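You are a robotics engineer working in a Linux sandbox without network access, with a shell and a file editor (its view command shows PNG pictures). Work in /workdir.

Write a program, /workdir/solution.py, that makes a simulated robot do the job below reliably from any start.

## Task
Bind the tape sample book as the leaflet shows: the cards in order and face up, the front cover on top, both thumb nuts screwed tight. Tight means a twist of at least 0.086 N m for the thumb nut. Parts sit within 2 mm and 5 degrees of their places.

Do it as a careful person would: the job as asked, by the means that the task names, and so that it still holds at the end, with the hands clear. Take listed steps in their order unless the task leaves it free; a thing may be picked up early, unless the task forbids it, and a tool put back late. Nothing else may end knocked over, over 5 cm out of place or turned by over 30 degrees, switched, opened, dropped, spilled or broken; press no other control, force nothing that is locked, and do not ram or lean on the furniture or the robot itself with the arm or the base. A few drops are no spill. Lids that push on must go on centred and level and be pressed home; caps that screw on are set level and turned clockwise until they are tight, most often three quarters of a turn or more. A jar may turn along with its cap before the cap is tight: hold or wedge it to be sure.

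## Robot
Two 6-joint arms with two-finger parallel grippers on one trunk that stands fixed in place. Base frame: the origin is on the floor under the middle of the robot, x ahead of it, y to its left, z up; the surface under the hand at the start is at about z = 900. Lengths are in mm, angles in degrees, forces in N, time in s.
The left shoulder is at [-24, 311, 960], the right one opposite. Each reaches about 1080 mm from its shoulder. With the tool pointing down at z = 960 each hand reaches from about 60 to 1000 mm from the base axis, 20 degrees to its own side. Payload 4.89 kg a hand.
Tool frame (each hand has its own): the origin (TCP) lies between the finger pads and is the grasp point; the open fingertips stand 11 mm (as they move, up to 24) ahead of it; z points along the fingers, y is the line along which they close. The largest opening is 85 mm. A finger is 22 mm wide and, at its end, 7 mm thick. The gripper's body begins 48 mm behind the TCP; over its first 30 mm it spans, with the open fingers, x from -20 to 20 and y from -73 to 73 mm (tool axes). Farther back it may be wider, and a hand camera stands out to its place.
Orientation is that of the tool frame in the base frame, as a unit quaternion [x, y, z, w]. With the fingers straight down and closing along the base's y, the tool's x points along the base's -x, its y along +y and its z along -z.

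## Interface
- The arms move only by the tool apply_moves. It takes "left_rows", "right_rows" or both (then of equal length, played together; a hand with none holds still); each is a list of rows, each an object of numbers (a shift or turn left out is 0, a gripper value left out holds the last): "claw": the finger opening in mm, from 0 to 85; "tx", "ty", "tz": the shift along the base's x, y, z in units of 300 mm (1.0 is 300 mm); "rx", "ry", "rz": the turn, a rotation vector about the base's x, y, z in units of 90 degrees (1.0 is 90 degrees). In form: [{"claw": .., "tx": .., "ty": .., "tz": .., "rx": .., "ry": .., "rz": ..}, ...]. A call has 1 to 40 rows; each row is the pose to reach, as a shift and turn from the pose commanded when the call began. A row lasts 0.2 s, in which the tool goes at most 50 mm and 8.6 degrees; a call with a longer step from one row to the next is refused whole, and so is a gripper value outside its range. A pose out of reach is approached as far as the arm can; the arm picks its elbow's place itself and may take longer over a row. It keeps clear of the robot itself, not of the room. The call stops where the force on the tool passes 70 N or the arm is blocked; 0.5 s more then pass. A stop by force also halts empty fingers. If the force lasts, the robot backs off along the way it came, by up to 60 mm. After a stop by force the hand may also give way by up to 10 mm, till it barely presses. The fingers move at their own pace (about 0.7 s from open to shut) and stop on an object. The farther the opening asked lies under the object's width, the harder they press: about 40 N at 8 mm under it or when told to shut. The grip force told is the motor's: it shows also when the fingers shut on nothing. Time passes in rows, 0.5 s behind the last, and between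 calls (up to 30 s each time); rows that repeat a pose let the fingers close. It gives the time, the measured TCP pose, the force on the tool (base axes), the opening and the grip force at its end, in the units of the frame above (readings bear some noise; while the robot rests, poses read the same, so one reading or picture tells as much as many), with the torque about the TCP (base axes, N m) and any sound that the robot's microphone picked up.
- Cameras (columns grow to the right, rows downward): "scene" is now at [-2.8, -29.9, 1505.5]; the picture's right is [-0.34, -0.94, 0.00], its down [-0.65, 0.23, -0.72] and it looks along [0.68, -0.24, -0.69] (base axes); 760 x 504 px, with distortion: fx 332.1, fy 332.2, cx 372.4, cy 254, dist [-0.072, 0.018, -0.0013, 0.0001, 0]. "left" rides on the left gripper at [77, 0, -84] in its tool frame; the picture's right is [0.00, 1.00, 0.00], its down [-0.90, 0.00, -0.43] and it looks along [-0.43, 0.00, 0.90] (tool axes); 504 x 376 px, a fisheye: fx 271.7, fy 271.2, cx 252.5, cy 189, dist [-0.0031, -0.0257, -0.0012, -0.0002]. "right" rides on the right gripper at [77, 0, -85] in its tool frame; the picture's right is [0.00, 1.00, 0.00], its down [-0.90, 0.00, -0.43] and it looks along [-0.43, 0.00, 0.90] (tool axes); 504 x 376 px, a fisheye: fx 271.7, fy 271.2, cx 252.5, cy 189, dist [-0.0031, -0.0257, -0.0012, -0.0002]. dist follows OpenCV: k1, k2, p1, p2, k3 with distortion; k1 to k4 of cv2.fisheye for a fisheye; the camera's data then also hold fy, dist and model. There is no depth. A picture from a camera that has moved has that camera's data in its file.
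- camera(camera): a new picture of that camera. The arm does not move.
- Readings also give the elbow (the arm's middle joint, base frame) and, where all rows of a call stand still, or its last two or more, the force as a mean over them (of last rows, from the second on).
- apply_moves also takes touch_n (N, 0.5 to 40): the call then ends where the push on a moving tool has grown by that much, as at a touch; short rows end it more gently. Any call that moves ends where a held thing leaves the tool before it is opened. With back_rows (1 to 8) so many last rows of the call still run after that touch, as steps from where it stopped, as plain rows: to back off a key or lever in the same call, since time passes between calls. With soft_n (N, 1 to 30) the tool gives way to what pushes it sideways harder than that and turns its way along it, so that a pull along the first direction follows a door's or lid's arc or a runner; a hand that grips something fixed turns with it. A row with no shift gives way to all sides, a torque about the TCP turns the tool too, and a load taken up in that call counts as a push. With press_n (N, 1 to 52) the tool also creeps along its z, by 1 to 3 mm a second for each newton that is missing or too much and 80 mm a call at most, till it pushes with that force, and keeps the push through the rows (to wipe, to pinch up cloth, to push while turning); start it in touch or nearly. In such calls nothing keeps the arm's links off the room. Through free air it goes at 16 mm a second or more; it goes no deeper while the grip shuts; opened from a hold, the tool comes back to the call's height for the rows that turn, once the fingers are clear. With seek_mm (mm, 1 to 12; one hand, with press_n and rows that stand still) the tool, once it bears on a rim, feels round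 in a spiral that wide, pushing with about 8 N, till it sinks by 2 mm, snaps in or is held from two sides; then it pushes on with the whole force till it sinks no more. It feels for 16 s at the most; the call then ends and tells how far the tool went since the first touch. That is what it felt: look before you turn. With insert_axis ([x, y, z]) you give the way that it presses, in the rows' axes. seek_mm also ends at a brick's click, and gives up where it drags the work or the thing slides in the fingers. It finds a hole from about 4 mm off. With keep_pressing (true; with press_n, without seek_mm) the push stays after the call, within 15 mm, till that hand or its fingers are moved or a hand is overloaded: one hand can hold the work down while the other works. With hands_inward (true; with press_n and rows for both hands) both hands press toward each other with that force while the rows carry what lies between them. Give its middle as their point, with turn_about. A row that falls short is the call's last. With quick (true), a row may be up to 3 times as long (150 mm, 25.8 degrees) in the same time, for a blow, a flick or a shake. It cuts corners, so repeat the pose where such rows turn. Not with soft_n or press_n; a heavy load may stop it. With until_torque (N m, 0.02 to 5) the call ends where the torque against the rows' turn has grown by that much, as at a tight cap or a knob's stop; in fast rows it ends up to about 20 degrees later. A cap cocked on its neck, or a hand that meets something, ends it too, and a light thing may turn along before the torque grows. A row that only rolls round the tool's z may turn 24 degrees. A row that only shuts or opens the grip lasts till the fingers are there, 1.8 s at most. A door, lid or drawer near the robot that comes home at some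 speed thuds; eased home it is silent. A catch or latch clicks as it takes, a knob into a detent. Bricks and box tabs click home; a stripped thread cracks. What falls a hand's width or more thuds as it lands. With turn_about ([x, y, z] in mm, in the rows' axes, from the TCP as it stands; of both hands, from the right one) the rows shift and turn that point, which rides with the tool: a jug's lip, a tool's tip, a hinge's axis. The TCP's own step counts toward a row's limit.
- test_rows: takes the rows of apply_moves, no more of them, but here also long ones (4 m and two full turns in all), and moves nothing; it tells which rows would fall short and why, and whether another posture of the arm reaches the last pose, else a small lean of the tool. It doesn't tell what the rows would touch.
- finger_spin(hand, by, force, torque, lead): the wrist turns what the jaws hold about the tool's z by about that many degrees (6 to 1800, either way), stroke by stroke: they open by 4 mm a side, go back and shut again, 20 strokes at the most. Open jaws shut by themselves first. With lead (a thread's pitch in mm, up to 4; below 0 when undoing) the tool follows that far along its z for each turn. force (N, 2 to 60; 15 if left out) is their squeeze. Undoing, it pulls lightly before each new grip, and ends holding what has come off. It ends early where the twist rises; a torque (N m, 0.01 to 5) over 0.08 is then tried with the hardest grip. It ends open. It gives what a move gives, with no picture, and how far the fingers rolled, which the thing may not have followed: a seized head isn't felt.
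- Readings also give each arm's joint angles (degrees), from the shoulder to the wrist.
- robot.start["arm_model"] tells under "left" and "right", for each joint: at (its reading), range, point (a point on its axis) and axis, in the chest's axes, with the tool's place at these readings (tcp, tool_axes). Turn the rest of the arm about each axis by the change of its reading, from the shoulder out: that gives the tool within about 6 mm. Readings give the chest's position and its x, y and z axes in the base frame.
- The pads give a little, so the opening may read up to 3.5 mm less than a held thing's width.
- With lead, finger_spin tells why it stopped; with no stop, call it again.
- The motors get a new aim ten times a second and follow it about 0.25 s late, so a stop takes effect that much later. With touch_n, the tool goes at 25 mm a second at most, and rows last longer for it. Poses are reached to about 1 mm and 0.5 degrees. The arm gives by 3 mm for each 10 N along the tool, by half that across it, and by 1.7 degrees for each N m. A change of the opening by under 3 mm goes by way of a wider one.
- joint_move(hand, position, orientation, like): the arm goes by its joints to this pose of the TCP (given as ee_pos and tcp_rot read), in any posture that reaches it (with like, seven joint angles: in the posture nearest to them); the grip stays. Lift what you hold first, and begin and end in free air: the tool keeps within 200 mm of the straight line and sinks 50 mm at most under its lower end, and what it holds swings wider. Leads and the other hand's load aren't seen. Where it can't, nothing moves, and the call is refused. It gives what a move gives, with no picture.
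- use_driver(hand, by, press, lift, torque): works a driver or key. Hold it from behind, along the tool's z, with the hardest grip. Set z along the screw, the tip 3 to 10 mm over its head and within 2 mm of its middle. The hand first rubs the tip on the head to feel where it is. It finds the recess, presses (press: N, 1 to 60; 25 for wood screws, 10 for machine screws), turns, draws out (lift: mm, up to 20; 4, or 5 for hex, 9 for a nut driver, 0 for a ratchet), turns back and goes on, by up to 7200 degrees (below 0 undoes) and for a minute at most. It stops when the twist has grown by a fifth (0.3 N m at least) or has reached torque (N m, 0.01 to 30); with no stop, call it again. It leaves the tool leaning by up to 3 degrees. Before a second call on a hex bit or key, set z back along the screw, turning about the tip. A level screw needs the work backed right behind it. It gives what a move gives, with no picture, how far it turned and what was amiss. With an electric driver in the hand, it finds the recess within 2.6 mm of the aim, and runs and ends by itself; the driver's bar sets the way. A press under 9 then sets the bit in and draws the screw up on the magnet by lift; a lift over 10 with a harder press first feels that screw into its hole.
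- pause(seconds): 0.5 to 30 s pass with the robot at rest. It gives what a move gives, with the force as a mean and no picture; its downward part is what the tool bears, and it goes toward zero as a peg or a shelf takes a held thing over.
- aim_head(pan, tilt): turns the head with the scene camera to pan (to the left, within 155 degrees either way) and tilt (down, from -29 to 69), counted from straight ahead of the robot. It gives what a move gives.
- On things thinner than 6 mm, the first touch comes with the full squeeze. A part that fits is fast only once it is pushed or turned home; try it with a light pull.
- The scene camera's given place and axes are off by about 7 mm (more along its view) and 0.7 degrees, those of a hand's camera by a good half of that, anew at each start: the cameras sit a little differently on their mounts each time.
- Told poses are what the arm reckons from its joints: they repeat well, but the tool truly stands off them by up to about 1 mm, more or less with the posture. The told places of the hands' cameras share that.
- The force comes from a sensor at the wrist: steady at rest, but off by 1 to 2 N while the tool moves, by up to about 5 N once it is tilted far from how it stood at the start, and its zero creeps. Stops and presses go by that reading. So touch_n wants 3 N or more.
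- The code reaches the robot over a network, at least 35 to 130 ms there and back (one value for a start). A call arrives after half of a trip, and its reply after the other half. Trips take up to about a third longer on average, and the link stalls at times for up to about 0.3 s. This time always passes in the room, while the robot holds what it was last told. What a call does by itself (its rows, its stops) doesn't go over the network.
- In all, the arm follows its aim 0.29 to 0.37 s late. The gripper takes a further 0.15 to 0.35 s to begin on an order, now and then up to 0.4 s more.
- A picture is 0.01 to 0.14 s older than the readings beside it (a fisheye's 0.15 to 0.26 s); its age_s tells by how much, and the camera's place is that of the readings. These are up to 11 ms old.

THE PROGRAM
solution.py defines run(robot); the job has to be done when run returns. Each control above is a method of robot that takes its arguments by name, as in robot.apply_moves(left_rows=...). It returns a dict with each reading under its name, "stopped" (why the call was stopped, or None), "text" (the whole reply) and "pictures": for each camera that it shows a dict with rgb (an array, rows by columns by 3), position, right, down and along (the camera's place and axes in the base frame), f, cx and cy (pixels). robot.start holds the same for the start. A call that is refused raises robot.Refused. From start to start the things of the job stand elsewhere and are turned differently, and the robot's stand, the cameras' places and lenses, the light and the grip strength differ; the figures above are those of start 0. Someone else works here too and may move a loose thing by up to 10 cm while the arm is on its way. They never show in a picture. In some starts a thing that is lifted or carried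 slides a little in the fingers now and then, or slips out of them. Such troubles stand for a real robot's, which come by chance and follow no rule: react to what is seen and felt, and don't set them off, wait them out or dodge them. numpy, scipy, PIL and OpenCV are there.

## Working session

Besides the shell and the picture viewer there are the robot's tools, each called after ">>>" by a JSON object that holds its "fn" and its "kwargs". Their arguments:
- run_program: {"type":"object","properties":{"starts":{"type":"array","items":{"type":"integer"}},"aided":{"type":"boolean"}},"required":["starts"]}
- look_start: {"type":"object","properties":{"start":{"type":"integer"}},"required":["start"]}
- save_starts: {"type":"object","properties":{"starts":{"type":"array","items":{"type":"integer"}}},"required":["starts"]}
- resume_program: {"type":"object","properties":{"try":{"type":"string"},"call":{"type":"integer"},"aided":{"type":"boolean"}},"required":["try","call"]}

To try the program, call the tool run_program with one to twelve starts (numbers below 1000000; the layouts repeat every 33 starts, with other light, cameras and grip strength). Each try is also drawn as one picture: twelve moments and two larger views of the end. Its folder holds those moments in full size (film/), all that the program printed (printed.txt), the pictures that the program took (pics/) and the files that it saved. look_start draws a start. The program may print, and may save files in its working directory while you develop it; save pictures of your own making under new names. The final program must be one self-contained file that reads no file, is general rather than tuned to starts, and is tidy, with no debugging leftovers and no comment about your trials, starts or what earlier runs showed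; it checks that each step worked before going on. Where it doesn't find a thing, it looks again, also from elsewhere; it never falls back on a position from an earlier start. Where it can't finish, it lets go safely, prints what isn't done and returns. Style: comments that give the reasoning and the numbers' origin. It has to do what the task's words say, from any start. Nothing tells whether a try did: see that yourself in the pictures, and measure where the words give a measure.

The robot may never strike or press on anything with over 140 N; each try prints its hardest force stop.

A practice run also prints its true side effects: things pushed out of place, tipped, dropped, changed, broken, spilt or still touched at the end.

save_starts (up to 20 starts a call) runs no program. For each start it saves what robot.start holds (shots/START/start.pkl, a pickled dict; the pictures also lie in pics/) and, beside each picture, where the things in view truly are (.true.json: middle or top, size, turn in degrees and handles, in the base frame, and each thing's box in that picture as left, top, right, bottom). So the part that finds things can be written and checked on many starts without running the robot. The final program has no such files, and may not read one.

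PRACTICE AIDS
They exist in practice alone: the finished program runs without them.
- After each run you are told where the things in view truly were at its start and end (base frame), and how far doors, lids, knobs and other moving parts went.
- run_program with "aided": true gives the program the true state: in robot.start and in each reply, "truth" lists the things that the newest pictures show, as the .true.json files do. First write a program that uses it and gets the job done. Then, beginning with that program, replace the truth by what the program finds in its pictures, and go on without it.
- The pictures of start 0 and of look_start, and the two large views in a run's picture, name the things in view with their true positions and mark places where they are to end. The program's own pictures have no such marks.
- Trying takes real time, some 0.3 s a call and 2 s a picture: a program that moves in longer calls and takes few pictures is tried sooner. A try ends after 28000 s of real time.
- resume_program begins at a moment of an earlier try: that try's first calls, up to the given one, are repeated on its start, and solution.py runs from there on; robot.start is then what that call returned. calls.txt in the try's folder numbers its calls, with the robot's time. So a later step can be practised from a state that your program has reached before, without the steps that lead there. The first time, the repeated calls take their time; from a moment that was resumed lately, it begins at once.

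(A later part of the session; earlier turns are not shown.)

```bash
            raise Trouble("not seen: " + (", ".join(name for name in ORDER if name not in sheets) or "the leaflet"))
        for yaw in (0, -90, 90):
            self.right.travel(pose((*sheets["back"][:2, 3], 1020), turn("z", yaw) @ DOWN))
            views.append(self.look())
        if calibrate(self.optics, views, sheets) > 0.6:
            raise Trouble("the pictures don't agree with each other")
        for name, frame in sheets.items():
            sheets[name] = levelled(Fit(views, name, frame, slack=(0.5, 0.3), reach=9.0).frame, frame[2, 3])
        self.book, self.loose, self.homes = sheets.pop("back"), sheets, dict(sheets)
        self.rails = np.vstack([rail_points(frame) for frame in sheets.values()])
        # The rests stand on the table, so it reaches at least that far to the left.
        self.table_edge = self.rails[:, 1].max() + 15.0
        self.nuts = self.nut_guesses(views)[:2]
        return True

    # ---- handling ----------------------------------------------------------
    def holding(self):
        """The pads give, so the opening reads up to 3.5 mm less than the width."""
        return -3.5 < self.right.opening - self.held_width < 2.5

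    def close_on(self, tool, opening, width, what):
        """Goes down round a thing and grips it, 8 mm under its width for the full squeeze.
        Where that fails, the fingertips' places are noted, so that the next grip differs."""
        hand, self.held_width = self.right, width
        hand.travel(shifted(tool, z=16.0), claw=opening)
        short = hand.lower(tool, step=2.5)
        tips = place(hand.tool, [(0, side * (opening / 2 + 4), finger_reach(opening)) for side in (-1, 1)])
        if short < 2.0:
            hand.set_claw(width - 8.0)
        if short >= 2.0 or not self.holding():
            self.bumps.append(tips + (0, 0, 2.0))
            raise Trouble(f"the fingers didn't get hold of {what}")

    def put_down(self):
        """Sets what the hand holds down at a place meant for that; failing that, right where it is."""
        hand = self.right
        for tool in self.returns:
            try:
                hand.travel(shifted(tool, z=15.0), step=30.0, height=POST_TOP + 8.0)
                break
            except (Trouble, self.robot.Refused):
                if hand.opening < self.held_width - 5.0:
                    return
        hand.lower(shifted(hand.aim, z=TABLE_Z - 1.0 - hand.tip_z()), step=2.0, force=3.0)

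    def let_go(self):
        """Leaves both hands empty and above the work, from wherever a step broke off."""
        hand = self.right
        hand.rest()
        while self.trail:
            self.left.play(self.left.way(self.left.aim, self.trail.pop(), step=30.0))
        if self.returns and hand.opening > self.held_width - 5.0:
            self.put_down()
        if self.held is not None:
            name = ORDER[ORDER.index(self.top) + 1]
            self.loose[name] = levelled(hand.tool @ self.held, self.heights(name)[0])
        self.returns, self.held, hand.load = [], None, NO_POINTS
        if hand.tip_z() < TRAVEL_Z - 1.0:
            hand.set_claw(hand.opening + 14.0)
            hand.rest()
            hand.rise(TRAVEL_Z - hand.tip_z())

    def slide_book(self, suits):
        """Slides the book over the table to where the arms can work on it."""
        hand = self.right
        self.sight_book()
        plan = plan_slide(hand, self.book, self.obstacles(without=self.top), self.table_edge, suits)
        if plan is None:
            raise Trouble("the book lies out of the arms' reach")
        start, end, book = plan
        hand.travel(shifted(start, z=40.0), claw=76.0)
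        if hand.lower(start, step=2.5) > 2.0:
            raise Trouble("a finger met something beside the book")
        hand.set_claw(2 * HALF_WIDTH - 4.0)
        hand.move(end, step=10.0, swing=4.0)
        hand.set_claw(76.0)
        self.book = book
        self.sight_book()

    # ---- sheets ------------------------------------------------------------
    def drag(self, name, suits=lambda end: True):
        """Draws a sheet with the fingertips to where it can be gripped; 5 N hold it without
        shifting what it lies on. Returns whether there was a way that hadn't been tried."""
        hand, frame = self.right, self.loose[name]
        plan = plan_drag(hand, name, frame, self.obstacles(without=name), self.table_edge,
                         lambda end: suits(end) and all(distance(end, tried) > 25.0 for tried in self.drags))
        if plan is None:
            return False
        tool, end = plan
        self.drags.append(end)
        self.bumps, self.touched = [], True
        hand.travel(shifted(tool, z=15.0), claw=0.0)
        hand.lower(shifted(tool, z=max(-12.0, TABLE_Z - tip_height(tool, 0.0))), step=1.5, force=3.0)
        # 3 mm a row leave the push time to follow a sheet that slides off what it leant on.
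        hand.rub(np.linspace(0, 1, int(distance(end, frame) / 3.0))[:, None] * (end - frame)[:2, 3], force=5.0)
        hand.rise(TRAVEL_Z - hand.tip_z())
        self.loose[name] = end
        return True

    def make_room(self, name):
        """Draws a sheet that can't be gripped into the open, or else its nearest neighbour away."""
        if self.drag(name):
            return
        frame = self.loose[name]
        for other in sorted(self.loose, key=lambda other: distance(self.loose[other], frame))[1:3]:
            if self.drag(other, lambda end: distance(end, frame) > distance(self.loose[other], frame) + 45.0):
                self.loose[other] = self.sight(other, self.loose[other])
                return
        self.drags = []
        raise Trouble(f"the {name} sheet lies out of the arm's reach")

    def choose_grip(self, name):
        """The grip for taking a sheet to the book. Where there is none, moves either and returns None."""
        hand = self.right
        usable = usable_grips(hand, grips(name), self.loose[name], self.obstacles(without=name))
        plainest = next(usable, None)
        if plainest is None or len(self.bumps) >= 2:
            return self.make_room(name)
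        # Rather than lean much more than it must, the hand turns the book out of its wrist's dead angle.
        margin = np.inf if self.covers_book(name) else 12.0
        fair = itertools.chain([plainest], itertools.takewhile(lambda grip: grip.cost < plainest.cost + margin, usable))
        grip = next((grip for grip in fair if serves(hand, grip, name, self.book)), None)
        if grip is None and self.covers_book(name):
            self.make_room(name)
        elif grip is None:
            self.slide_book(lambda book: serves(hand, plainest, name, book, spare=3.0))
        return grip

    def covers_book(self, name):
        return beside(self.book, sheet_points(name, self.loose[name])).min() < 4.0

    def look_at_held(self, name):
        """Measures where the held sheet is in the tool's axes, since it may have slid. Returns the view."""
        view = self.look()
        fits = (Fit([view], name, view.tool @ self.held, slack=(3.0, 3.0), reach=reach) for reach in (7.0, 14.0))
        fit = next((fit for fit in fits if fit.good), None)
        if fit is None or not self.holding():
            raise Trouble(f"the {name} sheet isn't in the hand as it should be")
        self.held = inverse(view.tool) @ fit.frame
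        self.right.load = sheet_points(name, self.held)
        return view

    def carry(self, goal):
        self.right.travel(goal @ inverse(self.held), step=30.0, height=POST_TOP + 5.0)

    def uncover_book(self, name):
        """The book may have shifted under the sheet that is now in the hand. From right above, the
        sheet would still hide it; so it is held 80 mm aside for a look."""
        asides = (at_height(self.book @ pose((0, y, 0)), CARRY_Z) for y in (-80.0, 80.0))
        self.carry(max(asides, key=lambda aside: (self.right.can_be(aside @ inverse(self.held), self.held_width), aside[1, 3])))
        view = self.look_at_held(name).without(place(self.right.tool, self.right.load))
        fit = Fit([view], self.top, self.book, slack=(1.0, 0.5), reach=8.0)
        if not fit.good:
            raise Trouble("the book isn't where it was")
        self.book = levelled(fit.frame, LEVEL[self.top])

    def thread(self, name):
        """Brings the holes of the held sheet over the posts and lowers it onto them."""
        hand = self.right
        self.carry(at_height(self.book, CARRY_Z))
        self.look_at_held(name)
        for offset in SEARCH[:1] + SEARCH:
            goal = shifted(at_height(self.book, POST_TOP + THICK[name] + 4.0), *offset)
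            for _ in range(4):
                hand.move(goal @ inverse(self.held), step=10.0)
                self.look_at_held(name)
                if hole_gap(hand.tool @ self.held, goal) < 0.8:
                    break
            # 10 mm down, the holes are 6 mm on the posts. A sheet that stands on one post tips instead.
            short = hand.lower(shifted(hand.aim, z=-10.0), step=1.0, force=3.0)
            self.look_at_held(name)
            frame = hand.tool @ self.held
            if short < 2.0 and tilt_of(frame) < 3.0 and frame[2, 3] - THICK[name] < POST_TOP - 3.0:
                return
            hand.rise(POST_TOP + 8.0 - sheet_points(name, frame)[:, 2].min())
        raise Trouble(f"the {name} sheet doesn't go onto the posts")

    def fetch(self, name):
        """Takes a sheet from where it lies to the book, unless something has to be done first."""
        hand, grip = self.right, self.choose_grip(name)
        if grip is None:
            return
        self.grip, covered = grip, self.covers_book(name)
        if not covered:
            self.sight_book(grip)
            self.loose[name] = self.sight(name, self.loose[name], grip)
        frame = self.loose[name]
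        if not (serves(hand, grip, name, self.book, spare=0.0) and hand.can_be(frame @ grip.tool, grip.opening, spare=0.0)
                and fingers_fit(frame @ grip.tool, grip.opening - 2.0, self.obstacles(without=name))):
            return
        self.touched = True
        self.close_on(frame @ grip.tool, grip.opening, grip.width, f"the {name} sheet")
        self.bumps, self.presses = [], 0
        self.returns, self.held = [self.homes[name] @ grip.tool], inverse(hand.tool) @ frame
        hand.load = sheet_points(name, self.held)
        if tilt_of(frame) > 3.0:
            # Its lower side is raised first, which also frees a sheet that has jammed on the posts.
            hand.move(levelled(frame, sheet_points(name, frame)[:, 2].max()) @ inverse(self.held), step=5.0, swing=4.0)
        if covered:
            self.uncover_book(name)
        self.thread(name)
        # The fingertips stop just over the stack, clear of its tabs; the sheet slides down the rest.
        hand.lower(shifted(hand.aim, z=LEVEL[self.top] + 1.2 - hand.tip_z()), step=2.5, force=5.0)
        self.returns, self.held, hand.load = [], None, NO_POINTS
        self.loose[name] = at_height(self.book, LEVEL[name])
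        hand.set_claw(grip.opening)

    def press_home(self, name, frame):
        """Pushes down a sheet that hangs on the posts, midway between them, and stirs it off whatever it has caught on."""
        hand = self.right
        x, y, _ = place(frame, POSTS.mean(axis=0))
        tools = (tips_at(x, y, LEVEL[name] - 1.0, 0.0, yaw_of(frame) + flip) for flip in (180, 0, 90, -90))
        tool = next((tool for tool in tools if hand.can_be(tool, 0.0)), None)
        if tool is None:
            raise Trouble("the book lies out of the arm's reach")
        self.touched, self.presses = True, self.presses + 1
        hand.travel(shifted(tool, z=TRAVEL_Z - LEVEL[name]), claw=0.0)
        if hand.lower(tool, step=1.5, force=4.0) > 2.5:
            hand.rub([1.5 * turn("z", angle)[:2, 0] for angle in range(0, 720, 45)] + [(0.0, 0.0)], force=4.0)
        hand.rise(TRAVEL_Z - hand.tip_z())
        self.loose[name] = at_height(self.book, LEVEL[name])

    def bind(self, name):
        """Returns True once a picture shows this sheet lying flat on the book."""
        if not self.touched:
            self.fetch(name)
        if not self.touched:
            return False
        frame = self.loose[name] = self.sight(name, self.loose[name], self.grip)
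        self.touched = False
        # To lie on the stack beside the posts, a sheet has to be 11 mm off.
        above = frame[2, 3] - LEVEL[name]
        if hole_gap(frame, self.book) > 8.0 or above < -2.5:
            return False
        if (above < 1.8 and tilt_of(frame) < 2.0) or (self.presses and above < 2.8 and tilt_of(frame) < 3.5):
            self.top, self.book = name, levelled(self.loose.pop(name), LEVEL[name])
            return True
        if self.presses < 2:
            self.press_home(name, frame)
        return False

    # ---- nuts --------------------------------------------------------------
    def nut_on(self, post):
        """The nut on this post as a close look shows it, or None."""
        guess = at_height(self.book @ pose(POSTS[post]), LEVEL["front"] + 1.5)
        for ahead in (65.0, 40.0):
            view = self.look_at_nut(guess, ahead)
            fit = None if view is None else NutFit(view, guess, reach=3.0)
            if fit is not None and fit.good and distance(fit.frame, guess) < 3.5:
                return fit.frame
        return None

    def find_nut(self):
        """The pose of a loose nut. It is no longer counted among the obstacles."""
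        for y in SURVEY_LINES:
            guesses = self.nut_guesses(self.survey(y))
            for guess in guesses[:4]:
                nut = self.sight_nut(guess)
                if nut is not None:
                    others = [other for other in guesses if distance(other, guess) > 1.5 * NUT_RADIUS]
                    self.nuts = [] if any(self.turned) else others[:1]
                    return nut
        raise Trouble("no loose nut is to be seen within reach")

    def shift_nut(self, nut):
        """Sets a nut that can't go onto a post as it lies down in the open, turned towards upright."""
        obstacles = self.obstacles()
        spots = grid(np.arange(*WORK_AREA[:2], 15.0), np.arange(self.right.leaflet[0] + 110.0, self.table_edge - 50.0, 15.0))
        spots = spots.reshape(-1, 3)
        # The nearest spots that have 35 mm of room all round, or as much as there is.
        room = np.array([np.linalg.norm(obstacles[:, :2] - spot[:2], axis=1).min() for spot in spots])
        order = np.argsort(np.linalg.norm(spots[:, :2] - nut[:2, 3], axis=1) + 10.0 * np.maximum(35.0 - room, 0.0))
        plan = plan_nut_shift(self.right, nut, obstacles, spots[order[:30:5]])
        if plan is None:
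            self.bumps = []
            raise Trouble("the nut lies out of the fingers' reach")
        tool, down, width = plan
        self.close_on(tool, width + 15.0, width, "the nut")
        self.returns, self.right.load = [down], nut_points(inverse(tool) @ nut)
        self.let_go()

    def check_held_nut(self, held):
        """A nut that has slid can't be aimed: one view doesn't tell a slide downward from one sideways."""
        fit = NutFit(self.look(), self.right.tool @ held, reach=7.0)
        slid = (inverse(self.right.tool) @ fit.frame)[0, 3] - held[0, 3] if fit.good else 0.0
        if abs(slid) > 2.0 or not self.holding():
            raise Trouble("the nut has slid in the fingers")

    def seat_nut(self, post, yaw):
        """Takes a loose nut and sets it on a post. Returns whether it did; it is then still held."""
        hand, nut = self.right, self.find_nut()
        # The less the hand has to turn with the nut, the shorter the carry.
        tools = (tips_at(*nut[:2, 3], nut[2, 3] + NUT_TIPS, 2 * NUT_RADIUS, yaw - a) for a in sorted(range(-90, 271, 15), key=abs))
        obstacles = self.obstacles()
        tool = next((tool for tool in tools if hand.can_follow([tool, shifted(tool, z=60.0)], NUT_OPENING)
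                     and fingers_fit(tool, NUT_OPENING, obstacles)), None)
        if tool is None or tilt_of(nut) > 1.0:
            self.shift_nut(nut)
            return False
        self.close_on(tool, NUT_OPENING, 2 * NUT_RADIUS, "the nut")
        held = inverse(tool) @ nut
        # The middle of the cover is the nearest place to put it down for a new grip.
        self.returns = [tips_at(*self.book[:2, 3], LEVEL["front"] + NUT_TIPS, 2 * NUT_RADIUS, yaw), tool]
        x, y, _ = place(self.book, POSTS[post])
        over = tips_at(x, y, POST_TOP + NUT_TIPS + 3.0, 2 * NUT_RADIUS, yaw)
        hand.travel(shifted(over, z=8.0), step=30.0, height=tip_height(over, 2 * NUT_RADIUS) + 8.0)
        self.check_held_nut(held)
        for offset in SEARCH:
            hand.move(shifted(over, *offset), step=10.0)
            # On its thread the nut stands 3.6 mm lower than on the post's tip: 3.4 mm short of the goal, not 7.
            short = hand.lower(shifted(over, *offset, -10.0), step=1.0)
            self.check_held_nut(held)
            if 1.5 < short < 5.2:
                self.returns = []
                return True
            hand.move(shifted(over, *offset))
        raise Trouble("the nut doesn't go onto the post")

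    def straddle(self, nut, yaw):
        """Brings the open fingers down round a nut on its post. Returns the tool's pose."""
        hand = self.right
        tool = tips_at(*nut[:2, 3], nut[2, 3] + NUT_TIPS - 1.0, 2 * NUT_RADIUS, yaw)
        hand.travel(shifted(tool, z=18.0), claw=NUT_OPENING)
        if hand.lower(tool, step=2.5) > 2.0:
            raise Trouble("a finger met something beside the nut")
        return tool

    def start_nut(self, post):
        """Returns True once a picture shows a nut on this post that has had its free turns."""
        hand = self.right
        self.sight_book()
        nut = self.nut_on(post)
        if nut is not None and self.turned[post] >= FREE_TURNS:
            return True
        yaw, _ = next(strokes(hand, self.book, post, FREE_STROKE), (None, None))
        if yaw is None:
            self.slide_book(lambda book: any(strokes(hand, book, post, FREE_STROKE)))
            return False
        if nut is None:
            self.turned[post] = 0.0
            if not self.seat_nut(post, yaw):
                return False
        else:
            self.straddle(shifted(nut, z=2.0), yaw)
        # Counted beforehand, so that a call that breaks off can't lead to too many turns.
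        self.turned[post] += FREE_TURNS / 2
        hand.spin(FREE_TURNS / 2, TWIST)
        return False

    def hold_book(self, tool):
        """Presses the left fingertips on the cover. The arm gives 1 mm for about 1.6 N; with 16 N
        the book's friction on the table alone bears well over TWIST."""
        hand, above = self.left, shifted(tool, z=20.0)
        for stop, step in ((above @ pose((0, 0, -120.0)), 40.0), (above, 25.0), (shifted(tool, z=7.0), 8.0)):
            self.trail.append(hand.aim)
            hand.move(stop, claw=0.0, step=step)
        free = hand.force[2]
        if not 1.5 < hand.lower(shifted(tool, z=-5.0), step=1.0) < 9.0:
            raise Trouble("the left hand doesn't feel the cover where it should be")
        hand.press(10.0)
        if hand.force[2] - free < 10.0:
            raise Trouble("the left hand doesn't bear on the cover")

    def measure_twist(self):
        """Grips the nut hard and turns it on by single degrees until the wrist reads TWIST.
        Returns the highest reading: so much the nut has borne."""
        hand, self.held_width = self.right, 2 * NUT_RADIUS
        hand.rest()
        zero, tool, twist = hand.moment[2], hand.aim, 0.0
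        hand.set_claw(0.0)
        for degrees in range(1, 6):
            hand.play([tool @ lying(0, 0, 0, degrees)] * 3)
            twist = max(twist, hand.moment[2] - zero) if self.holding() else 0.0
            if twist >= TWIST:
                break
        hand.set_claw(NUT_OPENING)
        return twist

    def tighten(self, post):
        """Returns True once the nut on this post has been measured to be tight."""
        hand = self.right
        self.sight_book()
        # After a mishap, another way to stand is tried.
        ways = list(itertools.islice(holds(hand, self.left, self.book, post), 2 * self.troubles + 1))
        if not ways:
            self.slide_book(lambda book: any(holds(hand, self.left, book, post, spare=2.5)))
            return False
        hold, yaw = ways[2 * self.troubles % len(ways)]
        nut = self.nut_on(post)
        if nut is None:
            raise Trouble("the nut isn't on its post")
        tool = self.straddle(nut, yaw)
        self.hold_book(hold)
        # One short stroke a call keeps the camera out of the left hand's way.
        for _ in range(8):
            stopped = hand.spin(HELD_STROKE, TWIST)
            hand.move(tool, claw=NUT_OPENING)
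            if stopped:
                break
        twist = self.measure_twist()
        self.let_go()
        print(f"Nut {post + 1} bears a twist of {twist:.2f} N m.")
        return twist > 0.75 * TWIST

    # ---- the whole ---------------------------------------------------------
    def persist(self, step, *arguments):
        """Repeats a step, from a fresh look each time, until it has seen its own success."""
        self.begin_step()
        upset = False
        for _ in range(ROUNDS):
            try:
                if upset:
                    self.let_go()
                upset = False
                if step(*arguments):
                    return True
            except (Trouble, self.robot.Refused) as trouble:
                print(f"Trouble: {trouble}")
                upset, self.troubles = True, self.troubles + 1
                if self.troubles == TROUBLES:
                    break
        return False

    def withdraw(self):
        self.let_go()
        self.right.move(at_height(self.right.aim, max(self.right.aim[2, 3], 1080.0)))


def run(robot):
    job = Binder(robot)
    steps = [("find the parts", job.prepare)]
    steps += [(f"put on the {name} sheet", job.bind, name) for name in ORDER[1:]]
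    steps += [(f"screw on nut {post + 1}", job.start_nut, post) for post in (0, 1)]
    steps += [(f"tighten nut {post + 1}", job.tighten, post) for post in (0, 1)]
    try:
        while steps and job.persist(*steps[0][1:]):
            steps.pop(0)
        job.withdraw()
    except (Trouble, robot.Refused) as trouble:
        print(f"The hands could not be cleared: {trouble}")
    print("Not done: " + ", ".join(step[0] for step in steps) if steps else "The book is bound and both nuts are tight.")
E
cat > dev/plan.py <<'E'
exec(open('/workdir/dev/lib.py').read())
import time, sys
def layout(s):
    T = things(s); g = lambda n: [t for t in T if t['name'].startswith(n)]
    S = {n: tpose(g(n)[0], n) for n in ORDER if g(n)}
    S['back'] = at_height(S['back'], 904)
    near = sorted(g('card rest'), key=lambda t: t['centre'][0])[0]
    far = lying(max(near['centre'][0] + 351, S['back'][0, 3] + 190), near['centre'][1], 0, 180)
    for rest, names in ((lying(*near['centre'][:2], 0, near['yaw']), ('blue', 'red', 'pink', 'yellow')), (far, ('green', 'front', 'orange', 'purple'))):
        known = [n for n in names if n in S]
        if rest is far and known: rest = S[known[0]] @ pose((0, 132 - 88 * names.index(known[0]), 0))
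        for i, n in enumerate(names):
            if n not in S: S[n] = at_height(rest @ pose((0, -132 + 88 * i, 0)), RAIL_TOP + THICK[n])
    y = near['centre'][1] - 185 if not g('sample') else g('sample')[0]['centre'][1] + 104
    x = g('sample')[0]['centre'][0] if g('sample') else 600
    return S, [lying(*t['centre'][:2], 900, 0) for t in g('thumb')], (y, x - 216, x + 216)
class Fake:
    class Refused(Exception): pass
    def __init__(self, s):
        self.start = pickle.load(open(f'shots/{s}/start.pkl', 'rb'))
def make(s):
    job = Binder(Fake(s)); S, nuts, leaf = layout(s)
    job.book = S.pop('back'); job.loose = S; job.nuts = nuts; job.right.leaflet = leaf
    job.rails = np.vstack([rail_points(f) for f in S.values()]); job.table_edge = job.rails[:, 1].max() + 15
    return job
if __name__ == '__main__':
  for s in eval(sys.argv[1]):
    job = make(s); out = []; t0 = time.time()
    def slide(suits):
        plan = plan_slide(job.right, job.book, job.obstacles(without=job.top), job.table_edge, suits)
        if plan is None: raise Trouble('no slide')
        out.append('SLIDE%s %.0f' % ((plan[2] - job.book)[:2, 3].round(), wrap(yaw_of(plan[2]) - yaw_of(job.book)))); job.book = plan[2]
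    job.slide_book = slide
    job.right.travel = job.right.lower = job.right.move = lambda *a, **k: 0
    job.right.rub = lambda sh, force: out.append('DRAG%s' % sh[-1].round()); job.sight = lambda n, f, g=None: f
    try:
        for n in ORDER[1:]:
            job.begin_step()
            for i in range(5):
                g = job.choose_grip(n)
                if g: break
            out.append('%s:%.0f' % (n[0], g.cost)); job.loose.pop(n); job.top = n; job.book = at_height(job.book, LEVEL[n])
        job.nuts = []
        for post in (0, 1):
            p = list(holds(job.right, job.left, job.book, post))
            if not p:
                slide(lambda b: any(holds(job.right, job.left, b, post, spare=2.5))); p = list(holds(job.right, job.left, job.book, post))
            t = p[0][0]
            out.append('H%d az%.0f y%d' % (len(p), np.degrees(np.arctan2(-t[1, 2], -t[0, 2])), p[0][1]))
    except Trouble as e: out.append('FAIL %s' % e)
    print(s, '%.0fs' % (time.time() - t0), *out, flush=True)
E
python3 dev/plan.py 'range(0,33,2)' > /tmp/o0 2>&1 & python3 dev/plan.py 'range(1,33,2)' > /tmp/o1 2>&1; wait; cat /tmp/o0 /tmp/o1 | sort -n
```

```text
0 2s r:0 o:0 y:26 g:3 b:1 p:0 p:0 f:0 H6 az105 y135 H6 az105 y90
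1 2s r:0 o:0 y:4 g:3 b:1 p:0 p:0 f:0 H6 az105 y90 SLIDE[0. 0.] 15 H3 az105 y90
2 0s r:0 o:0 y:1 g:3 b:1 p:0 p:0 f:0 H12 az105 y90 SLIDE[0. 0.] 15 H2 az90 y90
3 1s r:0 o:0 y:1 g:3 b:1 p:0 p:0 f:0 SLIDE[0. 0.] -90 H3 az120 y90 H9 az105 y90
4 0s r:0 o:0 y:16 g:3 b:1 p:0 p:0 f:0 H7 az105 y90 H3 az105 y90
5 0s r:0 o:0 y:28 g:3 b:1 p:0 p:0 f:0 H7 az105 y90 H1 az105 y90
6 0s r:0 o:0 y:1 g:8 b:1 p:0 p:0 f:0 H2 az135 y90 H10 az105 y90
7 1s r:0 o:0 y:42 g:3 b:1 p:0 p:9 f:0 H8 az105 y90 SLIDE[0. 0.] 30 H3 az105 y90
8 1s SLIDE[0. 0.] -15 r:0 o:0 y:1 g:3 b:1 p:0 p:0 f:0 SLIDE[0. 0.] 45 H2 az75 y90 SLIDE[0. 0.] -30 H2 az135 y90
9 0s r:0 o:0 y:1 g:3 b:1 p:0 p:0 f:0 H12 az105 y90 H4 az90 y90
10 0s r:0 o:0 y:28 g:3 b:1 p:0 p:0 f:0 H5 az105 y120 H7 az105 y90
11 0s r:0 o:0 y:1 g:3 b:1 p:0 p:0 f:0 H5 az105 y90 H6 az105 y90
12 0s r:0 o:0 y:24 g:3 b:1 p:0 p:0 f:0 SLIDE[0. 0.] -15 H3 az120 y90 H9 az105 y90
13 0s r:0 o:0 y:1 g:9 b:1 p:0 p:0 f:0 H9 az105 y90 H6 az105 y90
14 0s r:0 o:0 y:31 g:3 b:1 p:0 p:3 f:0 H4 az120 y90 H5 az105 y90
15 0s r:0 o:0 y:4 g:3 b:1 p:0 p:0 f:0 H6 az105 y90 H6 az105 y90
16 0s r:0 o:0 y:1 g:8 b:1 p:0 p:0 f:0 H9 az105 y90 H4 az105 y90
17 0s r:0 o:0 y:1 g:3 b:1 p:0 p:0 f:0 H12 az105 y90 H6 az105 y90
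18 0s r:0 o:0 y:17 g:3 b:1 p:0 p:0 f:0 H6 az105 y150 H7 az105 y90
19 0s r:0 o:0 y:1 g:3 b:1 p:0 p:0 f:0 H5 az105 y90 H8 az105 y90
20 0s r:0 o:0 y:1 g:6 b:1 p:0 p:0 f:0 H2 az135 y90 H10 az105 y90
21 0s r:0 o:0 y:1 g:12 b:1 p:0 p:0 f:3 H9 az105 y90 H4 az105 y90
22 0s r:0 o:0 y:1 g:3 b:1 p:0 p:0 f:0 H4 az120 y90 H4 az105 y90
23 0s r:0 o:0 y:1 g:3 b:1 p:0 p:0 f:0 SLIDE[0. 0.] -30 H2 az135 y90 H9 az105 y90
24 0s r:0 o:0 y:14 g:15 b:1 p:0 p:0 f:3 SLIDE[0. 0.] -15 H3 az120 y90 H7 az105 y90
25 0s r:0 o:0 y:1 g:11 b:1 p:0 p:0 f:0 SLIDE[0. 0.] 30 H2 az75 y90 SLIDE[0. 0.] -30 H2 az135 y90
26 0s r:0 o:0 y:1 g:3 b:1 p:0 p:0 f:0 H5 az105 y150 H6 az105 y90
27 2s r:0 o:0 y:27 g:3 b:1 p:0 p:0 f:0 SLIDE[0. 0.] 30 H2 az90 y90 SLIDE[0. 0.] -60 H3 az120 y90
28 0s r:0 o:0 y:1 g:6 b:1 p:0 p:0 f:0 H2 az135 y90 H10 az105 y90
29 8s r:0 o:0 DRAG[28. 48.] DRAG[10. 54.] DRAG[13. 74.] y:39 g:3 b:33 p:0 p:0 f:0 SLIDE[0. 0.] 30 H2 az90 y90 SLIDE[0. 0.] -45 H2 az135 y90
30 1s r:0 o:0 y:1 g:3 b:1 p:0 p:0 f:0 H10 az105 y90 SLIDE[0. 0.] 60 H1 az90 y90
31 0s r:0 o:0 y:1 g:6 b:1 p:0 p:0 f:0 H2 az135 y90 H8 az105 y90
32 1s r:8 o:2 y:3 SLIDE[0. 0.] -15 g:3 b:1 p:0 p:0 f:0 SLIDE[0. 0.] 60 H2 az75 y90 SLIDE[0. 0.] -30 H2 az135 y90
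```

```bash
cd /workdir; wc -l src/*.py dev/*.py dev/*.sh; cat src/10_parts.py
```

```text
   120 src/10_parts.py
   508 src/20_vision.py
   242 src/30_arm.py
   201 src/40_plan.py
   607 src/50_job.py
    32 dev/base.py
    15 dev/c1.py
     7 dev/c2.py
    17 dev/cam.py
    28 dev/col.py
    25 dev/col2.py
    37 dev/col3.py
    22 dev/exp1.py
    38 dev/exp2.py
    12 dev/exp3.py
    51 dev/exp4.py
    29 dev/exp5.py
    29 dev/exp6.py
    28 dev/exp7.py
    39 dev/exp8.py
    46 dev/exp9.py
    24 dev/head.py
     9 dev/l1.py
    76 dev/lib.py
    26 dev/looks.py
    17 dev/n1.py
    23 dev/n2.py
    13 dev/n3.py
    14 dev/n4.py
    39 dev/nutdrop.py
    51 dev/plan.py
    23 dev/st.py
    22 dev/st2.py
    22 dev/st3.py
    33 dev/t1.py
    18 dev/t2.py
    73 dev/wrap.py
     5 dev/build.sh
    16 dev/mkresume.sh
  2637 total
import copy
import functools
import itertools

import cv2
import numpy as np
from scipy.optimize import least_squares
from scipy.spatial.transform import Rotation

# --------------------------------------------------------------------------
# The parts. Sizes (mm) are measured in rectified pictures of the hand camera.
# A sheet (card or cover) has its frame in the middle of its top face: x along
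# it, y towards the spine (the edge with the holes), z up.
# --------------------------------------------------------------------------
CARDS = ("red", "orange", "yellow", "green", "blue", "purple", "pink")  # leaflet, steps 2 to 8
ORDER = ("back",) + CARDS + ("front",)                                  # steps 1 to 9
HALF_LENGTH, HALF_WIDTH = 75.0, 26.0
THICK = {name: 3.0 if name in CARDS else 4.0 for name in ORDER}
TAB_X = {name: 19.5 * (i - 3) for i, name in enumerate(CARDS)}          # index tabs on the fore-edge
TAB_HALF, TAB_OUT = 8.0, 7.0
POSTS = np.array([[-50.0, 17.0, 0.0], [50.0, 17.0, 0.0]])               # the holes lie there too
TABLE_Z = 900.0
POST_TOP = TABLE_Z + 37.0
RAIL_TOP = TABLE_Z + 14.0
NUT_RADIUS, NUT_HEIGHT = 8.6, 12.0
COLLAR_RADIUS, COLLAR_HEIGHT = 5.5, 4.0                                 # the nut's knurled head sits on a collar
NUT_PITCH = 0.8                                                         # of an M5 thread, as on a 5 mm post
# Height of each sheet's top face in the finished book.
LEVEL = dict(zip(ORDER, TABLE_Z + np.cumsum([THICK[name] for name in ORDER])))


# --------------------------------------------------------------------------
# Poses are 4 x 4 matrices in the base frame.
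# --------------------------------------------------------------------------
def pose(position=(0.0, 0.0, 0.0), axes=np.eye(3)):
    matrix = np.eye(4)
    matrix[:3, :3], matrix[:3, 3] = axes, position
    return matrix


def turn(axis, degrees):
    return cv2.Rodrigues(np.radians(degrees) * np.eye(3)["xyz".index(axis)])[0]


def rotvec(axes):
    return Rotation.from_matrix(axes).as_rotvec(degrees=True)


def nudge(values):
    """The pose for a shift (three values, mm) and a rotation vector (three values, degrees)."""
    return pose(values[:3], cv2.Rodrigues(np.radians(values[3:6]))[0])


def shifted(frame, x=0.0, y=0.0, z=0.0):
    return pose((x, y, z)) @ frame


def at_height(frame, z):
    return shifted(frame, z=z - frame[2, 3])


def lying(x, y, z, yaw):
    return pose((x, y, z), turn("z", yaw))


def place(frame, points):
    return np.asarray(points, float) @ frame[:3, :3].T + frame[:3, 3]


def inverse(frame):
    return np.linalg.inv(frame)


def bearing(vector):
    return np.degrees(np.arctan2(vector[1], vector[0]))


def yaw_of(frame):
    return bearing(frame[:, 0])


def tilt_of(frame):
    return np.degrees(np.arccos(np.clip(frame[2, 2], -1.0, 1.0)))


def levelled(frame, z):
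    return lying(frame[0, 3], frame[1, 3], z, yaw_of(frame))


def wrap(degrees):
    return (degrees + 180.0) % 360.0 - 180.0


def grid(xs, ys, z=0.0):
    x, y = np.meshgrid(xs, ys)
    return np.stack([x, y, np.full(x.shape, float(z))], axis=-1)


def around(frame, reach):
    """The window (x from, x to, y from, y to) round a place."""
    x, y = frame[:2, 3]
    return x - reach, x + reach, y - reach, y + reach


def hole_gap(one, other):
    """How far the worse pair of holes of two sheets lies apart, seen from above."""
    return np.linalg.norm((place(one, POSTS) - place(other, POSTS))[:, :2], axis=1).max()


def distance(one, other):
    """Between two places, seen from above."""
    return float(np.linalg.norm(one[:2, 3] - other[:2, 3]))


def finger_reach(opening):
    """How far the fingertips stand ahead of the TCP. They swing on 57 mm links, from
    11 mm when open to 24 mm when shut."""
    return -32.5 + np.sqrt(57.0 ** 2 - (opening / 2.0 - 5.5) ** 2)
```

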